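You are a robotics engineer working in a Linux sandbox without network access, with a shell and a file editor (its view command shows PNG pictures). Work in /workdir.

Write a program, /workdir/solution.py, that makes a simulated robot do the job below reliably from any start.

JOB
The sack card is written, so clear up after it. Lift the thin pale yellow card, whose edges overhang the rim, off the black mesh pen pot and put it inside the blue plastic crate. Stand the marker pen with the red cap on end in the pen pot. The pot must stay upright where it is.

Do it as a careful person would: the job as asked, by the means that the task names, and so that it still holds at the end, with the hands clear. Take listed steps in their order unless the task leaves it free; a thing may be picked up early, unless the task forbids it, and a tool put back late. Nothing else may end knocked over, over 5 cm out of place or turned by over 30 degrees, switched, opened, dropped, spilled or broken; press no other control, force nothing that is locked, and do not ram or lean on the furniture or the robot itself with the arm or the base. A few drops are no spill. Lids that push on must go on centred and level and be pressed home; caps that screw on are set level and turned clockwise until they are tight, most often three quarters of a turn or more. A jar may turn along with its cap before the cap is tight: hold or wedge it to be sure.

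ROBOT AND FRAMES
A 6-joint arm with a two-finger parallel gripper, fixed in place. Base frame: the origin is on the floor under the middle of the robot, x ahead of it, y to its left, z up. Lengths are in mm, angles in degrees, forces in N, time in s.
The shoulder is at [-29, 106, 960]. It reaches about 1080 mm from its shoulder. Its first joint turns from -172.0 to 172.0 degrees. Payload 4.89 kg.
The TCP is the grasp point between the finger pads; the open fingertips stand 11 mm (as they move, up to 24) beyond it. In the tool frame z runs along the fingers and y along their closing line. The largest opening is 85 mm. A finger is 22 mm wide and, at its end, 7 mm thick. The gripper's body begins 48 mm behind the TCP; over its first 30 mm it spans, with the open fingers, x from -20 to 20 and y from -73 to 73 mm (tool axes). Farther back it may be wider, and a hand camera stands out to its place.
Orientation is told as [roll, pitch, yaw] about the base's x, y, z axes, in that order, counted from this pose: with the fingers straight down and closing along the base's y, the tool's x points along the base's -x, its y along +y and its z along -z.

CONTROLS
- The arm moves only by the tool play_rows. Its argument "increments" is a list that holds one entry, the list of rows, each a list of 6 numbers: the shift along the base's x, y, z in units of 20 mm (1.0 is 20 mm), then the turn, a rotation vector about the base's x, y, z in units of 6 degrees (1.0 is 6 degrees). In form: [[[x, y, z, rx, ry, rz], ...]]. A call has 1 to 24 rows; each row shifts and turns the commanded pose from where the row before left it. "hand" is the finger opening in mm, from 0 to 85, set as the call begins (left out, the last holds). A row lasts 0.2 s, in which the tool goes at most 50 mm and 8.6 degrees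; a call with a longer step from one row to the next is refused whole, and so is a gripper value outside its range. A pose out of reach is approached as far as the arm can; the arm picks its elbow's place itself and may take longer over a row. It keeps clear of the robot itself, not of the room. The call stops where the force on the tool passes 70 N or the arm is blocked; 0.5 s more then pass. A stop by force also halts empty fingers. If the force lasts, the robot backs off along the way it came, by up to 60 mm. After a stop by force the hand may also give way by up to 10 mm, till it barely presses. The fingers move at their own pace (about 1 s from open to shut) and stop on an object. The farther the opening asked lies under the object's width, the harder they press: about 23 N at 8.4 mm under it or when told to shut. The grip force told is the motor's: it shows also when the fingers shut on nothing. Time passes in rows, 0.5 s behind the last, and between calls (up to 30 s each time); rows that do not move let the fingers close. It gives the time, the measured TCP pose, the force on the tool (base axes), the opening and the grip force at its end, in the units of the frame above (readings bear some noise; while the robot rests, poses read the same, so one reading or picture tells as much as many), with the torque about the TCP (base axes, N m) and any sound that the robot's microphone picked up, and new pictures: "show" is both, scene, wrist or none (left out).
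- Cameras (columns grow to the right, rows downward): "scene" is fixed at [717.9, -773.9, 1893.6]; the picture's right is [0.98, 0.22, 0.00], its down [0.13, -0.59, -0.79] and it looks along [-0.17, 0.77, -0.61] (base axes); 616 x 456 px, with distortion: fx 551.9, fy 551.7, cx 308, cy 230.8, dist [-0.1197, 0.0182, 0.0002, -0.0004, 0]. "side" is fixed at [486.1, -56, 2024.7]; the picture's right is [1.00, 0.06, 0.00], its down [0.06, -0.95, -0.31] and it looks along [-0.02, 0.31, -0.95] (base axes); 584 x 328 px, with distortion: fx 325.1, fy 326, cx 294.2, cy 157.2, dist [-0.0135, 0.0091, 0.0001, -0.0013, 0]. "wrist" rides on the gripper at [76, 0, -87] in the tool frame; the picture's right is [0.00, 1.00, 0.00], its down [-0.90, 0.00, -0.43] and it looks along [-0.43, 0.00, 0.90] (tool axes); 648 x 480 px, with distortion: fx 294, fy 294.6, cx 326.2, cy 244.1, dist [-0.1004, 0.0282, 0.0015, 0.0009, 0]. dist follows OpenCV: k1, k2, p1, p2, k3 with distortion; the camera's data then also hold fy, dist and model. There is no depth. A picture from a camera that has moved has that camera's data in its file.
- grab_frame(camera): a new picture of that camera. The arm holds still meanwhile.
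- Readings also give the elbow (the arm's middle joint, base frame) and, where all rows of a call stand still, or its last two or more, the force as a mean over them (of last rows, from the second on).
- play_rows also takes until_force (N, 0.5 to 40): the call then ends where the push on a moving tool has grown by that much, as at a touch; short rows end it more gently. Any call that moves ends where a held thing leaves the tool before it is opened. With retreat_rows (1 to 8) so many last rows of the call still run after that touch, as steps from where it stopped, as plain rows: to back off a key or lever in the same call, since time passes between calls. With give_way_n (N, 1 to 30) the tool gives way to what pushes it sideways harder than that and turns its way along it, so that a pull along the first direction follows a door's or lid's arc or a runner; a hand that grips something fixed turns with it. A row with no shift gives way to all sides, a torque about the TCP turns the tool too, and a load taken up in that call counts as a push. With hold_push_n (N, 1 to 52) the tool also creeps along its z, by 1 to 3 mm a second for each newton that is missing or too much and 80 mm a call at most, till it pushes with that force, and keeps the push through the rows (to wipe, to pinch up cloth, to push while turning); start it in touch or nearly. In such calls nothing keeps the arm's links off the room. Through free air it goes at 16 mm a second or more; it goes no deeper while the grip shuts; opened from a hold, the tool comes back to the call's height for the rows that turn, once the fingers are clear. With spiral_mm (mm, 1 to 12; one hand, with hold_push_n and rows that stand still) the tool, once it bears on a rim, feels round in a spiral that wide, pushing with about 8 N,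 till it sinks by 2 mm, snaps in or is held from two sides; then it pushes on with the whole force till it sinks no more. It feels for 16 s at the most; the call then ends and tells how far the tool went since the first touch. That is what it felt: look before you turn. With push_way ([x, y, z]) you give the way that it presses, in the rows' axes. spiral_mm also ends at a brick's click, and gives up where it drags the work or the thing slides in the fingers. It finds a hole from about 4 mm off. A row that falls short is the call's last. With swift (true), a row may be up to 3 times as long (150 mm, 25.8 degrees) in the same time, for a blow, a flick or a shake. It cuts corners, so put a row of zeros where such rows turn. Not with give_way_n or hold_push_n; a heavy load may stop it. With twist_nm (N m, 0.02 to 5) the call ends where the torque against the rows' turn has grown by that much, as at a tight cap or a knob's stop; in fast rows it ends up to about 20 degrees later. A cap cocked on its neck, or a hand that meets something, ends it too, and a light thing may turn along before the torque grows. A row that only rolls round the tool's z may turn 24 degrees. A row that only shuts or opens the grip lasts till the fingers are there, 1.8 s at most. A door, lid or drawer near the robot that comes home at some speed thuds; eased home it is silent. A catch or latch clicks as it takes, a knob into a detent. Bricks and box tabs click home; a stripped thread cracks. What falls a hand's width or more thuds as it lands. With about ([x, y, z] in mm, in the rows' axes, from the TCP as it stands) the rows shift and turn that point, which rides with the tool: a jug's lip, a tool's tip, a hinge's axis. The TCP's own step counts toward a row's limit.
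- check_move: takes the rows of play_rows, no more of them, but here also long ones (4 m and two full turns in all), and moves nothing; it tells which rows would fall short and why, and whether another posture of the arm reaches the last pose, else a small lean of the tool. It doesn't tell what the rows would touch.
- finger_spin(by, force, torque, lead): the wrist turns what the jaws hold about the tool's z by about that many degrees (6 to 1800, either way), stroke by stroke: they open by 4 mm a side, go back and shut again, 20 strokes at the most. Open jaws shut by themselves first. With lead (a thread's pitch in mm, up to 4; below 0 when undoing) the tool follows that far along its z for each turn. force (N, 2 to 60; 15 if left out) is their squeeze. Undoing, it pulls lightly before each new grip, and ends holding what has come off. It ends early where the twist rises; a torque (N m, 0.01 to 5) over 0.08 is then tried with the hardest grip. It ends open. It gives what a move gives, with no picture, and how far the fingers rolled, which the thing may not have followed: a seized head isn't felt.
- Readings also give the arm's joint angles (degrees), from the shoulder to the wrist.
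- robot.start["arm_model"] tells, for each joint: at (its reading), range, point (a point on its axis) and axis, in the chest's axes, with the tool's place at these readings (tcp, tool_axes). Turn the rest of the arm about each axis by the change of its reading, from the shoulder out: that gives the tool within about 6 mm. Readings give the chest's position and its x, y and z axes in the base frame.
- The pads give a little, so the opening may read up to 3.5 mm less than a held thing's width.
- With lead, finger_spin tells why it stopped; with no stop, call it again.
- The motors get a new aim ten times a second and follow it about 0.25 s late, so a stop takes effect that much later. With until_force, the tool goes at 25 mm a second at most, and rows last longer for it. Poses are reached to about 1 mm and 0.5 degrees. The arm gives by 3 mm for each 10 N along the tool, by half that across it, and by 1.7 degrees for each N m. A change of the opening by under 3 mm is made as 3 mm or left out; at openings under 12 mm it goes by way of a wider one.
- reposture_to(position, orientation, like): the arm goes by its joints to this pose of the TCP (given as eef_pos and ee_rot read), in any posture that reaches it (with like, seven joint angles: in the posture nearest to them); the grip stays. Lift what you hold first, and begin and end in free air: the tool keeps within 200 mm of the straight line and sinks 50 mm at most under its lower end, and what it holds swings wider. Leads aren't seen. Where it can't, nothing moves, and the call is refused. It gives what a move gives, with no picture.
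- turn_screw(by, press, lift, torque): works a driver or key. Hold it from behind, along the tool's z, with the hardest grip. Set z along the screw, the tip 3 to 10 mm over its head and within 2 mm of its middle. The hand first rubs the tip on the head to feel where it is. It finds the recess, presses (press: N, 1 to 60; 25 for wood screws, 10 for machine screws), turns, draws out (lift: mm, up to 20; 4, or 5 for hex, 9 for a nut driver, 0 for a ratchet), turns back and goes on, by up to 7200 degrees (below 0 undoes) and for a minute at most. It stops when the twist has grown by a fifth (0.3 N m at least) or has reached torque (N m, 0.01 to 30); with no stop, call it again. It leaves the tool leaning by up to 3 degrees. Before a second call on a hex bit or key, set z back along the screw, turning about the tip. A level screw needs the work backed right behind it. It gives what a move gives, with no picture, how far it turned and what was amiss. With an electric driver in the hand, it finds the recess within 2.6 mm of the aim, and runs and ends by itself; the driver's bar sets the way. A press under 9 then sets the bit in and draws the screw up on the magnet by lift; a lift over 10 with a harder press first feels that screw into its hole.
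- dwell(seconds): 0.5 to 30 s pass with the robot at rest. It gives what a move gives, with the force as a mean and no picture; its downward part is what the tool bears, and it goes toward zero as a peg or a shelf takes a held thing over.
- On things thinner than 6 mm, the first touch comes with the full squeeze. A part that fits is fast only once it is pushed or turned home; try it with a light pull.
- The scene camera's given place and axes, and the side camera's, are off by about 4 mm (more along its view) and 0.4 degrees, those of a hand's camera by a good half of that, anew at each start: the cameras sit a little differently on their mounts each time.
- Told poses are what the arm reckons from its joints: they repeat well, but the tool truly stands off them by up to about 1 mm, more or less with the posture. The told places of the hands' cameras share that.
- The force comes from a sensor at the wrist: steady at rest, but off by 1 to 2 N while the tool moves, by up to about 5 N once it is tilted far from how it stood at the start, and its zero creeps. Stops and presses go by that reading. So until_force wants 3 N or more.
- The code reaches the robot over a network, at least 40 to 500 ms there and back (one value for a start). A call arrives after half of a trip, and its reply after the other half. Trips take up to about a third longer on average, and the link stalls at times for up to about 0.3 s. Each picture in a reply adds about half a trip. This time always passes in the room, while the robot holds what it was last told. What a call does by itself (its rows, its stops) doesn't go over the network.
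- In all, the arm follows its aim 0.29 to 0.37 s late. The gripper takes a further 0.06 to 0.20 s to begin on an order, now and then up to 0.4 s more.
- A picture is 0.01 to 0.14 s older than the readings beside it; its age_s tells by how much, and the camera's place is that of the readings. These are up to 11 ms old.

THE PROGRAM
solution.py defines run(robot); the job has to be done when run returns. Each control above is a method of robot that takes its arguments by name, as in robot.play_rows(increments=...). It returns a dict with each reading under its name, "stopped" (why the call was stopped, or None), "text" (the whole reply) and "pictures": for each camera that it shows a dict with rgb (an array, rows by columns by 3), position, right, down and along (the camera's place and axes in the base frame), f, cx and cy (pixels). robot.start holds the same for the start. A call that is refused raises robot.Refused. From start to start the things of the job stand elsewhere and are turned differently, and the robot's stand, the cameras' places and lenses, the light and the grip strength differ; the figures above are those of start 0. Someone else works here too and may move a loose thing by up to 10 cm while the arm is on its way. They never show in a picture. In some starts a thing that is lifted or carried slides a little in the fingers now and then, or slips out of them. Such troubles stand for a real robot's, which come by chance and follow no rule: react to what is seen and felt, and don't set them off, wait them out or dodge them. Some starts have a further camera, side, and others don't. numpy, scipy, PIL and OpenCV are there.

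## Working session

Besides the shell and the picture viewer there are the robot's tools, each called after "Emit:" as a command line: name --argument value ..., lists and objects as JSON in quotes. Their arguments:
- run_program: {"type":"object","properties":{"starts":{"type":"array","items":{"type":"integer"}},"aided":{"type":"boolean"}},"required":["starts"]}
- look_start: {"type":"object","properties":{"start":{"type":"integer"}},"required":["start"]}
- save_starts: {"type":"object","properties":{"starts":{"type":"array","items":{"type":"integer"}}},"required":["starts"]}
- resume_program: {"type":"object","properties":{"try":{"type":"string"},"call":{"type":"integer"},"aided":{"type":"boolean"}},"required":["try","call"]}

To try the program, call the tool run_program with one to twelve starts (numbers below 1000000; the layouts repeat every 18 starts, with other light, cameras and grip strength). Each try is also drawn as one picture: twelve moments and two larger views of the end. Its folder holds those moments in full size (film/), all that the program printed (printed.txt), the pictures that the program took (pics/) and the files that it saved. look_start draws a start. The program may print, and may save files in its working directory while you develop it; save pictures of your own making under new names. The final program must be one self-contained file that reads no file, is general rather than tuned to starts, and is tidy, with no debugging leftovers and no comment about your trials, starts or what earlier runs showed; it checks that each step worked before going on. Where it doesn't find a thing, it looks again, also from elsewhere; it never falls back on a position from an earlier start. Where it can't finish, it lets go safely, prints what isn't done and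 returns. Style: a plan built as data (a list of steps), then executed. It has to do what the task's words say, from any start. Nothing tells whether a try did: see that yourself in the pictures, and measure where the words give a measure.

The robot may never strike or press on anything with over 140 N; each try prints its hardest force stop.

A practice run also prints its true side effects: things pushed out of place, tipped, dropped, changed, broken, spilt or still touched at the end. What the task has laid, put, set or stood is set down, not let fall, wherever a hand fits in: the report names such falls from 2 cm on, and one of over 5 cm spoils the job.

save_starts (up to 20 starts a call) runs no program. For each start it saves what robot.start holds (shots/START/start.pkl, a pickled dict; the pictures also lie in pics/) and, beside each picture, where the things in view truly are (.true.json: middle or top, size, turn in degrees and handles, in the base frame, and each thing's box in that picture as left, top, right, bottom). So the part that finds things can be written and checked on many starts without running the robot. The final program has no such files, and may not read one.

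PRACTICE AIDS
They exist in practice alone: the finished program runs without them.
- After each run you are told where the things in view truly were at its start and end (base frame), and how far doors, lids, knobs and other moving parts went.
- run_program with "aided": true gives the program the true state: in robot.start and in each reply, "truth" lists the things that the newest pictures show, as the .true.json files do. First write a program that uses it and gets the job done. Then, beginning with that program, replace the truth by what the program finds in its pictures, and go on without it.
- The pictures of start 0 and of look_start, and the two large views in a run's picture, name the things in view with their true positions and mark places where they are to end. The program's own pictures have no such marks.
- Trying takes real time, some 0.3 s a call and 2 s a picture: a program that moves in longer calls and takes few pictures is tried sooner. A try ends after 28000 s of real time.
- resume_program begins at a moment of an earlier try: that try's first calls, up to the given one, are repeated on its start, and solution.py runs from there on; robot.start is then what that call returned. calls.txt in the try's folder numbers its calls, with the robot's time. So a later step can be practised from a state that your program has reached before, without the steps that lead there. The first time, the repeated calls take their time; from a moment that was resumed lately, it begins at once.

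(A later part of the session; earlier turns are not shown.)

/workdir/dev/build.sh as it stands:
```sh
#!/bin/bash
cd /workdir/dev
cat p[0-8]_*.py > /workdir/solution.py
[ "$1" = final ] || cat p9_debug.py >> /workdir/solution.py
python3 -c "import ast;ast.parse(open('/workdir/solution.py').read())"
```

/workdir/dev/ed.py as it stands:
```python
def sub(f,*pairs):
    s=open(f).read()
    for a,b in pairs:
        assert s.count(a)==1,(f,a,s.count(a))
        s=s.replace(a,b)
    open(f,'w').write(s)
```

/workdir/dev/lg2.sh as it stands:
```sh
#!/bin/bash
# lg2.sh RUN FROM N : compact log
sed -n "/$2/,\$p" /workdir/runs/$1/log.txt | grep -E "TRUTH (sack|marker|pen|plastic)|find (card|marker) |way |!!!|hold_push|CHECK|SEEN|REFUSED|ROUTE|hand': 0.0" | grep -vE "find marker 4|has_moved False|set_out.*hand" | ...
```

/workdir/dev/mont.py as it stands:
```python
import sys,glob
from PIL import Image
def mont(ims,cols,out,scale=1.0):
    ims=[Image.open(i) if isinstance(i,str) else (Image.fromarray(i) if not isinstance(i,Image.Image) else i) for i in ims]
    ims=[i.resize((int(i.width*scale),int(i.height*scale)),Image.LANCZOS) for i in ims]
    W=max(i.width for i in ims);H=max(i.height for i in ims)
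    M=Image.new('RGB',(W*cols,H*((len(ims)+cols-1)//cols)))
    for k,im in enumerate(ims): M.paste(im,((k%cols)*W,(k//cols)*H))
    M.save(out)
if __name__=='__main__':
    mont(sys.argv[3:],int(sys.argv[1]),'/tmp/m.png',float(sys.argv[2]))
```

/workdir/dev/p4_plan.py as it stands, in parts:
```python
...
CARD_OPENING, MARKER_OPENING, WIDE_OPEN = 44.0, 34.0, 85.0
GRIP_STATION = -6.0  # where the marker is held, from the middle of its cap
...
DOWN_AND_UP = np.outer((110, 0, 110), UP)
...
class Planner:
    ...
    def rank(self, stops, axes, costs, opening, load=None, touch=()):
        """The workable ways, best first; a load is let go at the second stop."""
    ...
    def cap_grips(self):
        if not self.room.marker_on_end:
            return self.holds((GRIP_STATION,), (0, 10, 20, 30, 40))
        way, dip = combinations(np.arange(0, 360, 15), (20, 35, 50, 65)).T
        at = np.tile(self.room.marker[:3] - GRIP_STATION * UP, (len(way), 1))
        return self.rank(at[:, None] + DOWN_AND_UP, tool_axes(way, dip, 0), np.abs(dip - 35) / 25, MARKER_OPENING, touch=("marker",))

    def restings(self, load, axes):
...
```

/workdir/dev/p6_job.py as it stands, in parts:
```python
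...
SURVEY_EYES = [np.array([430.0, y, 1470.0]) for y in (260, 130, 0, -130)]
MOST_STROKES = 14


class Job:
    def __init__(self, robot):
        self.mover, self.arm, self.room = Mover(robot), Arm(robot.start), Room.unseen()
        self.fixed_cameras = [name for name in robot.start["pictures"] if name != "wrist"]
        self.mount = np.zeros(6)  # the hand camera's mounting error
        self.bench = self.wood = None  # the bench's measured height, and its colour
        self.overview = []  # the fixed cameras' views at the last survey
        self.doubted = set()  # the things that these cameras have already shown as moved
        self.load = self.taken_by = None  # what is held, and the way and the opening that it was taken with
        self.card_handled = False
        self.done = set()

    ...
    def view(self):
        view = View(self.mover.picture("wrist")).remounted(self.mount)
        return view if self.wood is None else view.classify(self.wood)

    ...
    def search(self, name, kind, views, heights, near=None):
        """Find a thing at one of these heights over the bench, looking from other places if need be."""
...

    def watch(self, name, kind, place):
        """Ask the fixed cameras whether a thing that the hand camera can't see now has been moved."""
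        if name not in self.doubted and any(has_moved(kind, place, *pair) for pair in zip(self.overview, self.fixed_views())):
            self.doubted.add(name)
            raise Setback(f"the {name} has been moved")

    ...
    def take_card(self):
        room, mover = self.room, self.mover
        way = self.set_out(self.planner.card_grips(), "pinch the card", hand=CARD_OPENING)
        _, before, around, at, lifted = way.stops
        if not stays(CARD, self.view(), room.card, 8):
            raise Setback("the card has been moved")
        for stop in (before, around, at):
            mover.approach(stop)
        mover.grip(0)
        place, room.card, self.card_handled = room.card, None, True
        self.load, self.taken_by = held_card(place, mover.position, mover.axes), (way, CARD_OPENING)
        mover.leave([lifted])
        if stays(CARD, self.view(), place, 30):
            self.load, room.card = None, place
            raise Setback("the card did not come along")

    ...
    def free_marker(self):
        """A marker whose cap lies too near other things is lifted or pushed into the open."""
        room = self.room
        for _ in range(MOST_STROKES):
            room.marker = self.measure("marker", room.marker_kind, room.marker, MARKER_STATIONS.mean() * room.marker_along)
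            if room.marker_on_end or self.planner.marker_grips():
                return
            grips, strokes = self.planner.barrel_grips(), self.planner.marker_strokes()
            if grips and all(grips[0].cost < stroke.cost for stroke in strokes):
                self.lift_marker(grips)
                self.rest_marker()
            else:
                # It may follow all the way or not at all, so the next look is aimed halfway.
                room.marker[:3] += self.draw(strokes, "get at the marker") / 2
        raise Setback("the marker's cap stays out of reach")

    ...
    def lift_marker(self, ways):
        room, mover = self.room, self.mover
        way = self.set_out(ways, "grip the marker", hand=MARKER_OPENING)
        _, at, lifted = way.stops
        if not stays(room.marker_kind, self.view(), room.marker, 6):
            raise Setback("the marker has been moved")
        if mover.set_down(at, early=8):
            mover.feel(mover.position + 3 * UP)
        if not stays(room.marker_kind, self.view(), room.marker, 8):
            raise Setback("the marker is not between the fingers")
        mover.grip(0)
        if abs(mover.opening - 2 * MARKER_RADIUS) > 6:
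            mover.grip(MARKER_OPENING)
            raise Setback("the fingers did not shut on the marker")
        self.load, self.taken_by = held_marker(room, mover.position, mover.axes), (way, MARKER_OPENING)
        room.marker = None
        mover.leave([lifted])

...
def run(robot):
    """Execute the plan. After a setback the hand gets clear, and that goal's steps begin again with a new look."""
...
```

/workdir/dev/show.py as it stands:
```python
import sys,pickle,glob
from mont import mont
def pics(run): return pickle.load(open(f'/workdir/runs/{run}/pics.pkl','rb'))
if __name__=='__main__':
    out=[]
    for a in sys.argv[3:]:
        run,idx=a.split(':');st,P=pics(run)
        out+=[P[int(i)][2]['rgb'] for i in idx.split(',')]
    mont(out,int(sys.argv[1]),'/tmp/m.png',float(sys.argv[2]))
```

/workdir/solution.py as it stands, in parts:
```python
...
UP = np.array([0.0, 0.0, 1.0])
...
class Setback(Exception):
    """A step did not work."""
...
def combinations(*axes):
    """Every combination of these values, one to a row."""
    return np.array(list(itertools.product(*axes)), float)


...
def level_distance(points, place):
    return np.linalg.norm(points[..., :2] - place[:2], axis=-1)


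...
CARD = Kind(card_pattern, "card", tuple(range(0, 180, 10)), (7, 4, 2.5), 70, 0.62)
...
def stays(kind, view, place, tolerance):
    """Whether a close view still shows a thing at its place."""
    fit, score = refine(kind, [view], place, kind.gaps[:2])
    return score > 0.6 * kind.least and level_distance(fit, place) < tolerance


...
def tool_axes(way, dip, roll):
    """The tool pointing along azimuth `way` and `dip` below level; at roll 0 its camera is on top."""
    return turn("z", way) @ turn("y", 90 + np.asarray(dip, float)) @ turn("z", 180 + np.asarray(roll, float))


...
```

```bash
cd /workdir/dev; python3 - <<'EOF'
from ed import sub
sub('p4_plan.py',('''        way, dip = combinations(np.arange(0, 360, 15), (20, 35, 50, 65)).T
        at = np.tile(self.room.marker[:3] - GRIP_STATION * UP, (len(way), 1))
        return self.rank(at[:, None] + DOWN_AND_UP, tool_axes(way, dip, 0), np.abs(dip - 35) / 25, MARKER_OPENING, touch=("marker",))
''','''        way, dip, roll = combinations(np.arange(0, 360, 15), (20, 35, 50, 65), (0, 180)).T
        stops = np.tile(self.room.marker[:3] - GRIP_STATION * UP + DOWN_AND_UP, (len(way), 1, 1))
        return self.rank(stops, tool_axes(way, dip, roll), np.abs(dip - 35) / 25, MARKER_OPENING, touch=("marker",))
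'''))
sub('p6_job.py',('''        _, at, lifted = way.stops
        if not stays(room.marker_kind, self.view(), room.marker, 6):''','''        _, at, lifted = way.stops
        tolerance = 20 if room.marker_on_end else 7  # one view from the side tells little of how far off it stands
        if not stays(room.marker_kind, self.view(), room.marker, tolerance):'''),
('''self.view(), room.marker, 8):''','''self.view(), room.marker, tolerance):'''))
EOF
grep -h "CHECK stays" ../runs/02[0-5]*/log.txt | awk '{print $3, $5, $7}' | sort -k3 -n | awk '$1=="True"' | tail -12 | paste -sd'|'; ./build.sh; cat exp7.py >> ../solution.py
```

```text
True 0.98 4.0|True 1.00 4.0|True 0.55 4.2|True 0.99 4.2|True 0.75 4.6|True 0.77 4.6|True 0.83 4.7|True 1.00 4.9|True 0.77 5.0|True 0.66 5.4|True 0.72 5.5|True 0.70 6.2
```

Emit:
run_program --starts '[21,25,5,10]' --aided true

```text
start 21: the program ran to its end; ended at 641 s after 327 calls; force stops 0; side effects: none; picture: runs/026_start21/film.png
truly, at the start (base frame, mm): sack card middle [600.0, 234.0, 978.0], turned -87.0 degrees; plastic crate middle [609.0, 653.0, 965.0], turned -162.0 degrees; marker pen middle [688.0, 5.0, 889.0], turned 81.0 degrees; pen pot middle [600.0, 234.0, 929.0], turned -87.0 degrees
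truly, at the end (base frame, mm): sack card middle [655.0, 676.0, 892.0], turned -29.0 degrees; plastic crate middle [609.0, 653.0, 965.0], turned -162.0 degrees; marker pen middle [598.0, 234.0, 951.0], turned -31.0 degrees; pen pot middle [601.0, 237.0, 929.0], turned -86.0 degrees; cardboard box front flap middle [742.0, 100.0, 1087.0], turned to 6.0 degrees (shut -90.0, open 60.0); cardboard box left flap middle [828.0, 217.0, 1083.0], turned to 7.0 degrees (shut -90.0, open 60.0)
truly, parts that move: cardboard box front flap turns from -90 (shut) to 60 (open) degrees: 6 at the start, 6 to 6 on the way, 6 at the end; cardboard box left flap turns from -90 (shut) to 60 (open) degrees: 7 at the start, 7 to 7 on the way, 7 at the end; cardboard box right flap turns from -90 (shut) to 60 (open) degrees: 5 at the start, 5 to 5 on the way, 5 at the end; cardboard box back flap turns from -90 (shut) to 60 (open) degrees: 4 at the start, 4 to 4 on the way, 4 at the end; left supplies bench drawer slides from 0 (shut) to 385 (open) mm: 0 at the start, 0 to 0 on the way, 0 at the end; spray bottle trigger turns from 0 (shut) to 20 (open) degrees: -0 at the start, -0 to -0 on the way, -0 at the end; right supplies bench drawer slides from 0 (shut) to 385 (open) mm: 0 at the start, 0 to 0 on the way, 0 at the end
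stand the marker on the pot's floor: stopped in row 6: the held thing left the tool; the commanded pose is now the measured one
grip the marker and lift it: stopped in row 7: the held thing left the tool; the commanded pose is now the measured one
stand the marker on the pot's floor: stopped in row 10: the held thing left the tool; the commanded pose is now the measured one
make sure that the cap can be reached: the marker is not between the fingers
make sure that the cap can be reached: the marker is not between the fingers
make sure that the cap can be reached: the marker is not between the fingers
stand the marker on the pot's floor: stopped in row 3: the held thing left the tool; the commanded pose is now the measured one
Done: put the card inside the crate
Done: stand the marker in the pot

start 25: the program ran to its end; ended at 388 s after 218 calls; force stops 0; side effects: none; picture: runs/026_start25/film.png
truly, at the start (base frame, mm): sack card middle [500.0, 317.0, 978.0], turned 45.0 degrees; plastic crate middle [711.0, 617.0, 965.0], turned 92.0 degrees; marker pen middle [469.0, 114.0, 889.0], turned 98.0 degrees; pen pot middle [500.0, 317.0, 929.0], turned 45.0 degrees
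truly, at the end (base frame, mm): sack card middle [695.0, 647.0, 892.0], turned 50.0 degrees; plastic crate middle [711.0, 617.0, 965.0], turned 92.0 degrees; marker pen middle [466.0, 127.0, 947.0], turned 77.0 degrees; pen pot middle [500.0, 317.0, 929.0], turned 45.0 degrees; cardboard box front flap middle [742.0, 100.0, 1087.0], turned to 6.0 degrees (shut -90.0, open 60.0); label roll middle [548.0, -99.0, 932.0], turned 0.0 degrees; cardboard box left flap middle [828.0, 217.0, 1083.0], turned to 7.0 degrees (shut -90.0, open 60.0); cardboard box right flap middle [828.0, -16.0, 1083.0], turned to 5.0 degrees (shut -90.0, open 60.0); cardboard box middle [828.0, 100.0, 961.0], turned -90.0 degrees; label roll middle [598.0, -209.0, 932.0], turned 0.0 degrees
truly, parts that move: cardboard box front flap turns from -90 (shut) to 60 (open) degrees: 6 at the start, 6 to 6 on the way, 6 at the end; cardboard box left flap turns from -90 (shut) to 60 (open) degrees: 7 at the start, 7 to 7 on the way, 7 at the end; cardboard box right flap turns from -90 (shut) to 60 (open) degrees: 5 at the start, 5 to 5 on the way, 5 at the end; cardboard box back flap turns from -90 (shut) to 60 (open) degrees: 4 at the start, 4 to 4 on the way, 4 at the end
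stand the marker on the pot's floor: TEST stood
grip the marker and lift it: the marker is not between the fingers
grip the marker and lift it: the marker is not between the fingers
grip the marker and lift it: the marker is not between the fingers
grip the marker and lift it: the marker is not between the fingers
Done: put the card inside the crate
NOT done: stand the marker in the pot

start 5: the program ran to its end; ended at 366 s after 186 calls; force stops 0; side effects: none; picture: runs/026_start5/film.png
truly, at the start (base frame, mm): sack card middle [626.0, 191.0, 978.0], turned -119.0 degrees; plastic crate middle [529.0, 566.0, 965.0], turned 71.0 degrees; marker pen middle [511.0, 218.0, 889.0], turned -86.0 degrees; pen pot middle [626.0, 191.0, 929.0], turned -119.0 degrees; cardboard box front flap middle [692.0, 150.0, 1087.0], turned to 6.0 degrees (shut -90.0, open 60.0); cardboard box left flap middle [778.0, 267.0, 1083.0], turned to 7.0 degrees (shut -90.0, open 60.0)
truly, at the end (base frame, mm): sack card middle [555.0, 531.0, 892.0], turned -101.0 degrees; plastic crate middle [529.0, 566.0, 965.0], turned 71.0 degrees; marker pen middle [626.0, 189.0, 951.0], turned -16.0 degrees; pen pot middle [626.0, 191.0, 929.0], turned -119.0 degrees; cardboard box front flap middle [692.0, 150.0, 1087.0], turned to 6.0 degrees (shut -90.0, open 60.0); cardboard box left flap middle [778.0, 267.0, 1083.0], turned to 7.0 degrees (shut -90.0, open 60.0); cardboard box right flap middle [778.0, 34.0, 1083.0], turned to 5.0 degrees (shut -90.0, open 60.0); cardboard box back flap middle [863.0, 150.0, 1088.0], turned to 4.0 degrees (shut -90.0, open 60.0); cardboard box middle [778.0, 150.0, 961.0], turned -90.0 degrees; label roll middle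 [573.0, -100.0, 932.0], turned 0.0 degrees
truly, parts that move: cardboard box front flap turns from -90 (shut) to 60 (open) degrees: 6 at the start, 6 to 6 on the way, 6 at the end; cardboard box left flap turns from -90 (shut) to 60 (open) degrees: 7 at the start, 7 to 7 on the way, 7 at the end; cardboard box right flap turns from -90 (shut) to 60 (open) degrees: 5 at the start, 5 to 5 on the way, 5 at the end; cardboard box back flap turns from -90 (shut) to 60 (open) degrees: 4 at the start, 4 to 4 on the way, 4 at the end; spray bottle trigger turns from 0 (shut) to 20 (open) degrees: -0 at the start, -0 to -0 on the way, -0 at the end; left supplies bench drawer slides from 0 (shut) to 385 (open) mm: 0 at the start, 0 to 0 on the way, 0 at the end; right supplies bench drawer slides from 0 (shut) to 385 (open) mm: 0 at the start, 0 to 0 on the way, 0 at the end
stand the marker on the pot's floor: TEST laid at [535.6 221.6 889.4  75.3]
stand the marker on the pot's floor: TEST stood
Done: put the card inside the crate
Done: stand the marker in the pot

start 10: the program ran to its end; ended at 442 s after 225 calls; force stops 0; side effects: none; picture: runs/026_start10/film.png
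truly, at the start (base frame, mm): sack card middle [572.0, 202.0, 978.0], turned -95.0 degrees; plastic crate middle [565.0, 545.0, 965.0], turned -108.0 degrees; marker pen middle [601.0, -27.0, 889.0], turned -149.0 degrees; pen pot middle [572.0, 202.0, 929.0], turned -95.0 degrees
truly, at the end (base frame, mm): sack card middle [606.0, 479.0, 892.0], turned -104.0 degrees; plastic crate middle [565.0, 545.0, 965.0], turned -108.0 degrees; marker pen middle [574.0, 201.0, 951.0], turned -8.0 degrees; pen pot middle [572.0, 202.0, 929.0], turned -95.0 degrees; cardboard box front flap middle [692.0, 100.0, 1087.0], turned to 6.0 degrees (shut -90.0, open 60.0); cardboard box left flap middle [778.0, 217.0, 1083.0], turned to 7.0 degrees (shut -90.0, open 60.0); cardboard box right flap middle [778.0, -16.0, 1083.0], turned to 5.0 degrees (shut -90.0, open 60.0); cardboard box middle [778.0, 100.0, 961.0], turned -90.0 degrees; cardboard box back flap middle [863.0, 100.0, 1088.0], turned to 4.0 degrees (shut -90.0, open 60.0)
truly, parts that move: cardboard box front flap turns from -90 (shut) to 60 (open) degrees: 6 at the start, 6 to 6 on the way, 6 at the end; cardboard box left flap turns from -90 (shut) to 60 (open) degrees: 7 at the start, 7 to 7 on the way, 7 at the end; cardboard box right flap turns from -90 (shut) to 60 (open) degrees: 5 at the start, 5 to 5 on the way, 5 at the end; cardboard box back flap turns from -90 (shut) to 60 (open) degrees: 4 at the start, 4 to 4 on the way, 4 at the end; spray bottle trigger turns from 0 (shut) to 20 (open) degrees: -0 at the start, -0 to -0 on the way, -0 at the end
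stand the marker on the pot's floor: TEST laid at [548.4  77.5 889.6 -67.4]
stand the marker on the pot's floor: TEST stood
grip the marker and lift it: stopped in row 7: the held thing left the tool; the commanded pose is now the measured one
Done: put the card inside the crate
Done: stand the marker in the pot
```

```bash
cd /workdir/dev; for s in 21 25; do grep -B4 "not between" ../runs/026_start$s/log.txt | grep -E "pic|stays" | cut -c1-60 | paste -sd'|'; done; python3 - <<'EOF'
import re,subprocess
a=[]
for s in (21,25):
    L=open(f'/workdir/runs/026_start{s}/log.txt').read().split('\n'); I=[]
    for i,l in enumerate(L):
        if 'not between' in l:
            I+= [re.search(r'pic (\d+)',x)[1] for x in L[:i] if ' pic ' in x][-1:]
    a.append(f'026_start{s}:'+','.join(I[:3] if s==21 else I[:1]))
subprocess.run(['python3','show.py','2','0.8',*a])
EOF
```

```text
      pic 60 wrist free_marker:1440/lift_marker:1459|      CHECK stays False score 0.27 off 5.5|      pic 70 wrist free_marker:1440/lift_marker:1459|      CHECK stays False score 0.31 off 0.5|      pic 80 wrist free_marker:1440/lift_marker:1459|      CHECK stays False score 0.33 off 3.9
      pic 36 wrist _take:1660/take_marker:1448|      CHECK stays False score 0.10 off 1.1|      pic 48 wrist _take:1660/take_marker:1448|      CHECK stays False score 0.19 off 2.4|      pic 60 wrist _take:1660/take_marker:1448|      CHECK stays False score 0.08 off 3.2|      pic 72 wrist _take:1660/take_marker:1448|      CHECK stays False score 0.10 off 3.1
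```

View /tmp/m.png

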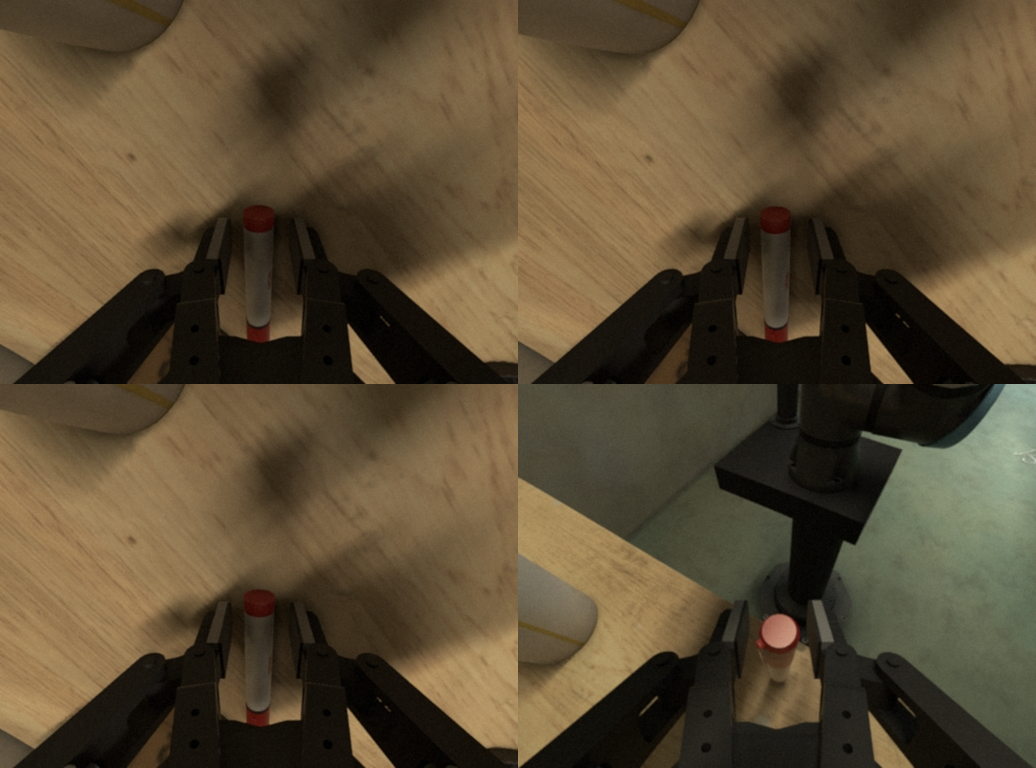

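```bash
cd /workdir/dev; python3 - <<'EOF'
from ed import sub
sub('p6_job.py',
('''        self.load = self.taken_by''','''        self.missed = []  # places where a close view did not show what was expected
        self.load = self.taken_by'''),
('''    def watch(self, name, kind, place):''','''    def confirm(self, name, kind, place, tolerance):
        """Check that a thing is still at its place. If it was missed there and found there again, the view misleads."""
        if all(level_distance(place, old) > 5 for old in self.missed) and not stays(kind, self.view(), place, tolerance):
            self.missed.append(place.copy())
            raise Setback(f"the {name} is not seen at its place")

    def watch(self, name, kind, place):'''),
('''        if not stays(CARD, self.view(), room.card, 8):
            raise Setback("the card has been moved")
''','''        self.confirm("card", CARD, room.card, 8)
'''),
('''        if not stays(room.marker_kind, self.view(), room.marker, tolerance):
            raise Setback("the marker has been moved")
''','''        self.confirm("marker", room.marker_kind, room.marker, tolerance)
'''),
('''        if not stays(room.marker_kind, self.view(), room.marker, tolerance):
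            raise Setback("the marker is not between the fingers")
''','''        self.confirm("marker", room.marker_kind, room.marker, tolerance)
'''))
EOF
./build.sh; cat exp7.py >> ../solution.py; ./lg2.sh 026_start21 "find_marker" 300 | grep -E "T pen|way |!!!|T pot" | awk '/T pen/{l=$0;next}{if(l)print l; l=""; print}' | cut -c1-100 | head -48
```

```text
 way grip the marker #0 of 36 cost 4.8 az -9 dip 81
 T pen [572. 18. 998. 50. 1.]
 way lay the marker in the open #0 of 130 cost 1.9 az -39 dip 82
 T pen [571. 18. 889. 50. 0.]
 way grip the marker #0 of 4 cost 4.8 az -130 dip 80
 T pen [583. 119. 890. 76. 50.]
 T pot [601. 237. 929. -86. 0.]
!!!!!! stand the marker on the pots floor: row 6: the held thing left the tool
 T pen [583. 119. 890. 76. 54.]
 way grip the marker #0 of 411 cost 0.3 az -103 dip 90
 T pen [568. 23. 990. 46. 57.]
 way lay the marker in the open #0 of 114 cost 2.0 az 130 dip 90
 T pen [567. 21. 890. 46. 54.]
 way grip the marker #0 of 3 cost 4.7 az -133 dip 80
 T pen [573. 28. 890. 46. 54.]
!!!!!! grip the marker and lift it: row 7: the held thing left the tool
 way grip the marker #0 of 2 cost 4.7 az -134 dip 80
 T pen [686. 37. 890. 48. 72.]
!!!!!! stand the marker on the pots floor: row 10: the held thing left the tool
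 way grip the marker #0 of 137 cost 2.1 az -41 dip 81
!!!!!! make sure that the cap can be reached: the marker is not between the fingers
 way grip the marker #0 of 138 cost 2.1 az -41 dip 81
!!!!!! make sure that the cap can be reached: the marker is not between the fingers
 way grip the marker #0 of 133 cost 2.2 az -40 dip 81
!!!!!! make sure that the cap can be reached: the marker is not between the fingers
 way grip the marker #0 of 131 cost 2.1 az -41 dip 81
 T pen [ 571. 23. 1000. 48. 69.]
 way lay the marker in the open #0 of 90 cost 1.7 az -41 dip 81
 T pen [571. 24. 890. 49. 72.]
 way grip the marker #0 of 3 cost 4.8 az -131 dip 80
 T pen [ 598. 234. 1080. -76. 90.]
 way stand the marker in the pot #0 of 81 cost 4.2 az 36 dip 10
 T pen [597. 234. 952. -99. 90.]
!!!!!! stand the marker on the pots floor: row 3: the held thing left the tool
 T pen [598. 234. 951. -31. 90.]
!!!!!! Done: put the card inside the crate
!!!!!! Done: stand the marker in the pot
```

```bash
cd /workdir/dev; python3 - <<'EOF'
from ed import sub
sub('p6_job.py',('''all(grips[0].cost < stroke.cost for stroke in strokes)''','''all(grips[0].cost + LIFT_COST < stroke.cost for stroke in strokes)'''),
('''MOST_STROKES = 14
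''','''MOST_STROKES = 14
LIFT_COST = 3.0  # a lifted thing may fall, so an easy push is preferred
'''))
EOF
./build.sh; cat exp7.py >> ../solution.py
```

```text
(no output)
```

Emit:
run_program --starts '[25,27,17]' --aided true

```text
start 25: the program ran to its end; ended at 321 s after 167 calls; force stops 0; side effects: none; picture: runs/027_start25/film.png
truly, at the start (base frame, mm): sack card middle [500.0, 317.0, 978.0], turned 45.0 degrees; plastic crate middle [711.0, 617.0, 965.0], turned 92.0 degrees; marker pen middle [469.0, 114.0, 889.0], turned 98.0 degrees; pen pot middle [500.0, 317.0, 929.0], turned 45.0 degrees
truly, at the end (base frame, mm): sack card middle [699.0, 646.0, 892.0], turned 50.0 degrees; plastic crate middle [711.0, 617.0, 965.0], turned 92.0 degrees; marker pen middle [501.0, 314.0, 951.0], turned 48.0 degrees; pen pot middle [500.0, 317.0, 929.0], turned 45.0 degrees; cardboard box front flap middle [742.0, 100.0, 1087.0], turned to 6.0 degrees (shut -90.0, open 60.0)
truly, parts that move: cardboard box front flap turns from -90 (shut) to 60 (open) degrees: 6 at the start, 6 to 6 on the way, 6 at the end; cardboard box left flap turns from -90 (shut) to 60 (open) degrees: 7 at the start, 7 to 7 on the way, 7 at the end; cardboard box right flap turns from -90 (shut) to 60 (open) degrees: 5 at the start, 5 to 5 on the way, 5 at the end; cardboard box back flap turns from -90 (shut) to 60 (open) degrees: 4 at the start, 4 to 4 on the way, 4 at the end
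stand the marker on the pot's floor: TEST stood
grip the marker and lift it: the marker is not seen at its place
Done: put the card inside the crate
Done: stand the marker in the pot

start 27: the program ran to its end; ended at 463 s after 226 calls; force stops 0; side effects: none; picture: runs/027_start27/film.png
truly, at the start (base frame, mm): sack card middle [551.0, 160.0, 978.0], turned 57.0 degrees; plastic crate middle [685.0, 573.0, 965.0], turned 4.0 degrees; marker pen middle [687.0, -67.0, 889.0], turned 74.0 degrees; pen pot middle [551.0, 160.0, 929.0], turned 57.0 degrees; cardboard box front flap middle [792.0, 100.0, 1087.0], turned to 6.0 degrees (shut -90.0, open 60.0); cardboard box right flap middle [878.0, -16.0, 1083.0], turned to 5.0 degrees (shut -90.0, open 60.0); label roll middle [598.0, -193.0, 932.0], turned 0.0 degrees
truly, at the end (base frame, mm): sack card middle [693.0, 565.0, 892.0], turned 69.0 degrees; plastic crate middle [685.0, 573.0, 965.0], turned 4.0 degrees; marker pen middle [553.0, 165.0, 951.0], turned 108.0 degrees; pen pot middle [551.0, 160.0, 929.0], turned 57.0 degrees; cardboard box front flap middle [792.0, 100.0, 1087.0], turned to 6.0 degrees (shut -90.0, open 60.0); cardboard box left flap middle [878.0, 217.0, 1083.0], turned to 7.0 degrees (shut -90.0, open 60.0)
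truly, parts that move: cardboard box front flap turns from -90 (shut) to 60 (open) degrees: 6 at the start, 6 to 6 on the way, 6 at the end; cardboard box right flap turns from -90 (shut) to 60 (open) degrees: 5 at the start, 5 to 5 on the way, 5 at the end; cardboard box left flap turns from -90 (shut) to 60 (open) degrees: 7 at the start, 7 to 7 on the way, 7 at the end; cardboard box back flap turns from -90 (shut) to 60 (open) degrees: 4 at the start, 4 to 4 on the way, 4 at the end; spray bottle trigger turns from 0 (shut) to 20 (open) degrees: -0 at the start, -0 to -0 on the way, -0 at the end
stand the marker on the pot's floor: TEST laid at [736.8 112.1 888.8 -72.2]
grip the marker and lift it: stopped in row 8: the held thing left the tool; the commanded pose is now the measured one
grip the marker and lift it: stopped in row 8: the held thing left the tool; the commanded pose is now the measured one
stand the marker on the pot's floor: stopped in row 4: the held thing left the tool; the commanded pose is now the measured one
Done: put the card inside the crate
Done: stand the marker in the pot

start 17: the program ran to its end; ended at 928 s after 507 calls; force stops 0; side effects: marker on the floor; picture: runs/027_start17/film.png
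truly, at the start (base frame, mm): sack card middle [626.0, -64.0, 978.0], turned 26.0 degrees; plastic crate middle [589.0, 521.0, 965.0], turned 80.0 degrees; marker pen middle [476.0, -71.0, 889.0], turned 24.0 degrees; pen pot middle [626.0, -64.0, 929.0], turned 26.0 degrees; cardboard box front flap middle [742.0, 50.0, 1087.0], turned to 6.0 degrees (shut -90.0, open 60.0)
truly, at the end (base frame, mm): sack card middle [605.0, 502.0, 892.0], turned 105.0 degrees; plastic crate middle [589.0, 521.0, 965.0], turned 80.0 degrees; pen pot middle [626.0, -64.0, 929.0], turned 26.0 degrees; light switch rocker middle [1035.0, 850.0, 1243.0], turned to 7.0 degrees (shut -7.0, open 7.0)
truly, parts that move: cardboard box front flap turns from -90 (shut) to 60 (open) degrees: 6 at the start, 6 to 6 on the way, 6 at the end; cardboard box left flap turns from -90 (shut) to 60 (open) degrees: 7 at the start, 7 to 7 on the way, 7 at the end; cardboard box right flap turns from -90 (shut) to 60 (open) degrees: 5 at the start, 5 to 5 on the way, 5 at the end; cardboard box back flap turns from -90 (shut) to 60 (open) degrees: 4 at the start, 4 to 4 on the way, 4 at the end; spray bottle trigger turns from 0 (shut) to 20 (open) degrees: -0 at the start, -0 to -0 on the way, -0 at the end; light switch rocker turns from -7 (shut) to 7 (open) degrees: 7 at the start, 7 to 7 on the way, 7 at the end
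grip the marker and lift it: the marker is not seen at its place
grip the marker and lift it: stopped in row 5: the held thing left the tool; the commanded pose is now the measured one
stand the marker on the pot's floor: TEST laid at [ 691.  -153.7  889.5  -88.8]
make sure that the cap can be reached: stopped in row 9: the held thing left the tool; the commanded pose is now the measured one
make sure that the cap can be reached: stopped in row 6: the held thing left the tool; the commanded pose is now the measured one
stand the marker on the pot's floor: TEST stood
stand the marker on the pot's floor: stopped in row 5: the held thing left the tool; the commanded pose is now the measured one
find the marker: the marker was not found
find the marker: the marker was not found
find the marker: the marker was not found
find the marker: the marker was not found
Done: put the card inside the crate
NOT done: stand the marker in the pot
```

```bash
cd /workdir/dev; sed -n "/TEST stood/,\$p" ../runs/027_start17/log.txt | grep -vE "pic |survey|find (crate|pot)|label|cardboard|spray" | sed -E "s/'//g; s/ +/ /g; s/; the commanded.*//; s/\/set_out:[0-9]+//; s/stopped in //; s/ [0-9.]+s$//" | cut -c1-150 | head -26; for d in ../runs/02[0-7]*; do grep -hE -A3 "(stand_marker|_stand).*left the tool" $d/log.txt | grep -E "left the tool|TRUTH marker" | grep -v '!!!' | sed -E "s/.*\{\} *//; s/ w .*row/ row/; s/: the held.*//; s/ +/ /g; s/TRUTH marker pen/->/" | paste -sd' ' | sed "s/^/$(basename $d) /" | grep row; done | cut -c1-170
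```

```text
!!!!!! stand the marker on the pots floor: TEST stood
 find marker 4 None
 553.3 find_marker:1430/marker_in_pot:1343 19 {hand: 85.0} [ 539.2 -131.1 1188.9] w 85.1 F [-1.1, 0.3, 0.9] g 0.2 
 558.7 find_marker:1430/marker_in_pot:1343 17 {hand: 85.0} [ 556.6 23.7 1188.6] w 85.1 F [-0.7, 0.0, 0.0] g 0.1 
 CHECK red_over 0.0 
 find upright 4 [487.6 -62.4 992.5 0. ] score 0.51
 563.3 free_marker:1442/measure:1294 12 {hand: 85.0} [ 504.5 -64.5 1145.4] w 85.1 F [0.3, 0.2, 0.1] g 0.1 
 find upright 1 [486.8 -63.2 992.5 0. ] score 0.60
 568.2 _take:1665/take_marker:1455 14 {hand: 34.0} [ 487. -63.5 1108. ] w 33.9 F [-2.1, 0.6, 1.5] g 0.0 
 way grip the marker #0 of 3 cost 4.7 az 29 dip 35
 CHECK stays True score 0.60 off 1.6
 573.9 _take:1665/take_marker:1455 8 {until_force: 7.0} [ 487.2 -63.3 1012.6] w 33.9 F [-1.8, 0.5, 1.5] g 0.1 
 577.3 _take:1665/take_marker:1455 12 {until_force: 4.0} [486.9 -63.3 998.2] w 33.9 F [-1.9, 0.5, 1.4] g 0.1 
 CHECK stays True score 0.57 off 8.9
 580.5 _take:1665/take_marker:1455 5 {hand: 0.0} [486.9 -63.3 998.3] w 17.6 F [-2.1, 0.5, 1.6] g 36.6 
 TRUTH marker pen [489. -63. 948. 115. 89.]
 HELD marker pen [40.1 -0.7 30.5]
 583.3 _take:1665/take_marker:1455 9 {} [ 486.4 -63.1 1108.4] w 17.6 F [-1.8, 0.5, 0.6] g 36.7 
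 TRUTH marker pen [ 489. -63. 1057. 115. 89.]
 HELD marker pen [40.8 -1.2 31.4]
 585.7 _stand:1687/stand_marker:1486 9 {} [ 570. -62. 1169.2] w 0.0 F [-2.3, 0.3, 1.4] g 29.5 row 5: the held thing left the tool
 TRUTH marker pen [ 300. -163. 119. -148. 94.]
!!!!!! stand the marker on the pots floor: row 5: the held thing left the tool
 TRUTH marker pen [ -67. -373. 10. 30. 72.]
 find marker 4 None
 616.6 find_marker:1430/marker_in_pot:1343 19 {hand: 85.0} [ 539.3 -131.2 1188.8] w 84.8 F [-0.5, 0.4, 1.1] g 0.0 
021_start55 [ 553.9 123.8 1119.7] row 5  -> [532. 75. 890. -76. 65.]
022_start59  372.4 stand_marker:1433 9 {'until_force': 7.0} [ 621.4 192.5 1038.6] row 6  -> [ 646. 182. 952. -133. 89.]
024_start88 [ 547.9 220.2 1094.4] row 6
024_start91  151.9 stand_marker:1432 9 {'until_force': 7.0} [ 567.7 -4.1 1078.1] row 5
025_start13 [ 533.6 197.7 1140. ] row 4  -> [ 523. 263. 948. -149. 89.]
026_start21 [ 552.1 192.3 1058.7] row 6  -> [583. 119. 890. 76. 50.] [ 664.8 49.6 1030.3] row 10  -> [686. 37. 890. 48. 72.]  602.0 _stand:1682/stand_marker:1491 9 {'unti
027_start17 [ 570. -62. 1169.2] row 5  -> [ 300. -163. 119. -148. 94.]
027_start27 [ 695.1 222.3 1030.2] row 4  -> [723. 182. 889. 103. 18.]
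```

```bash
cd /workdir/dev; ./build.sh
```

```text
(no output)
```

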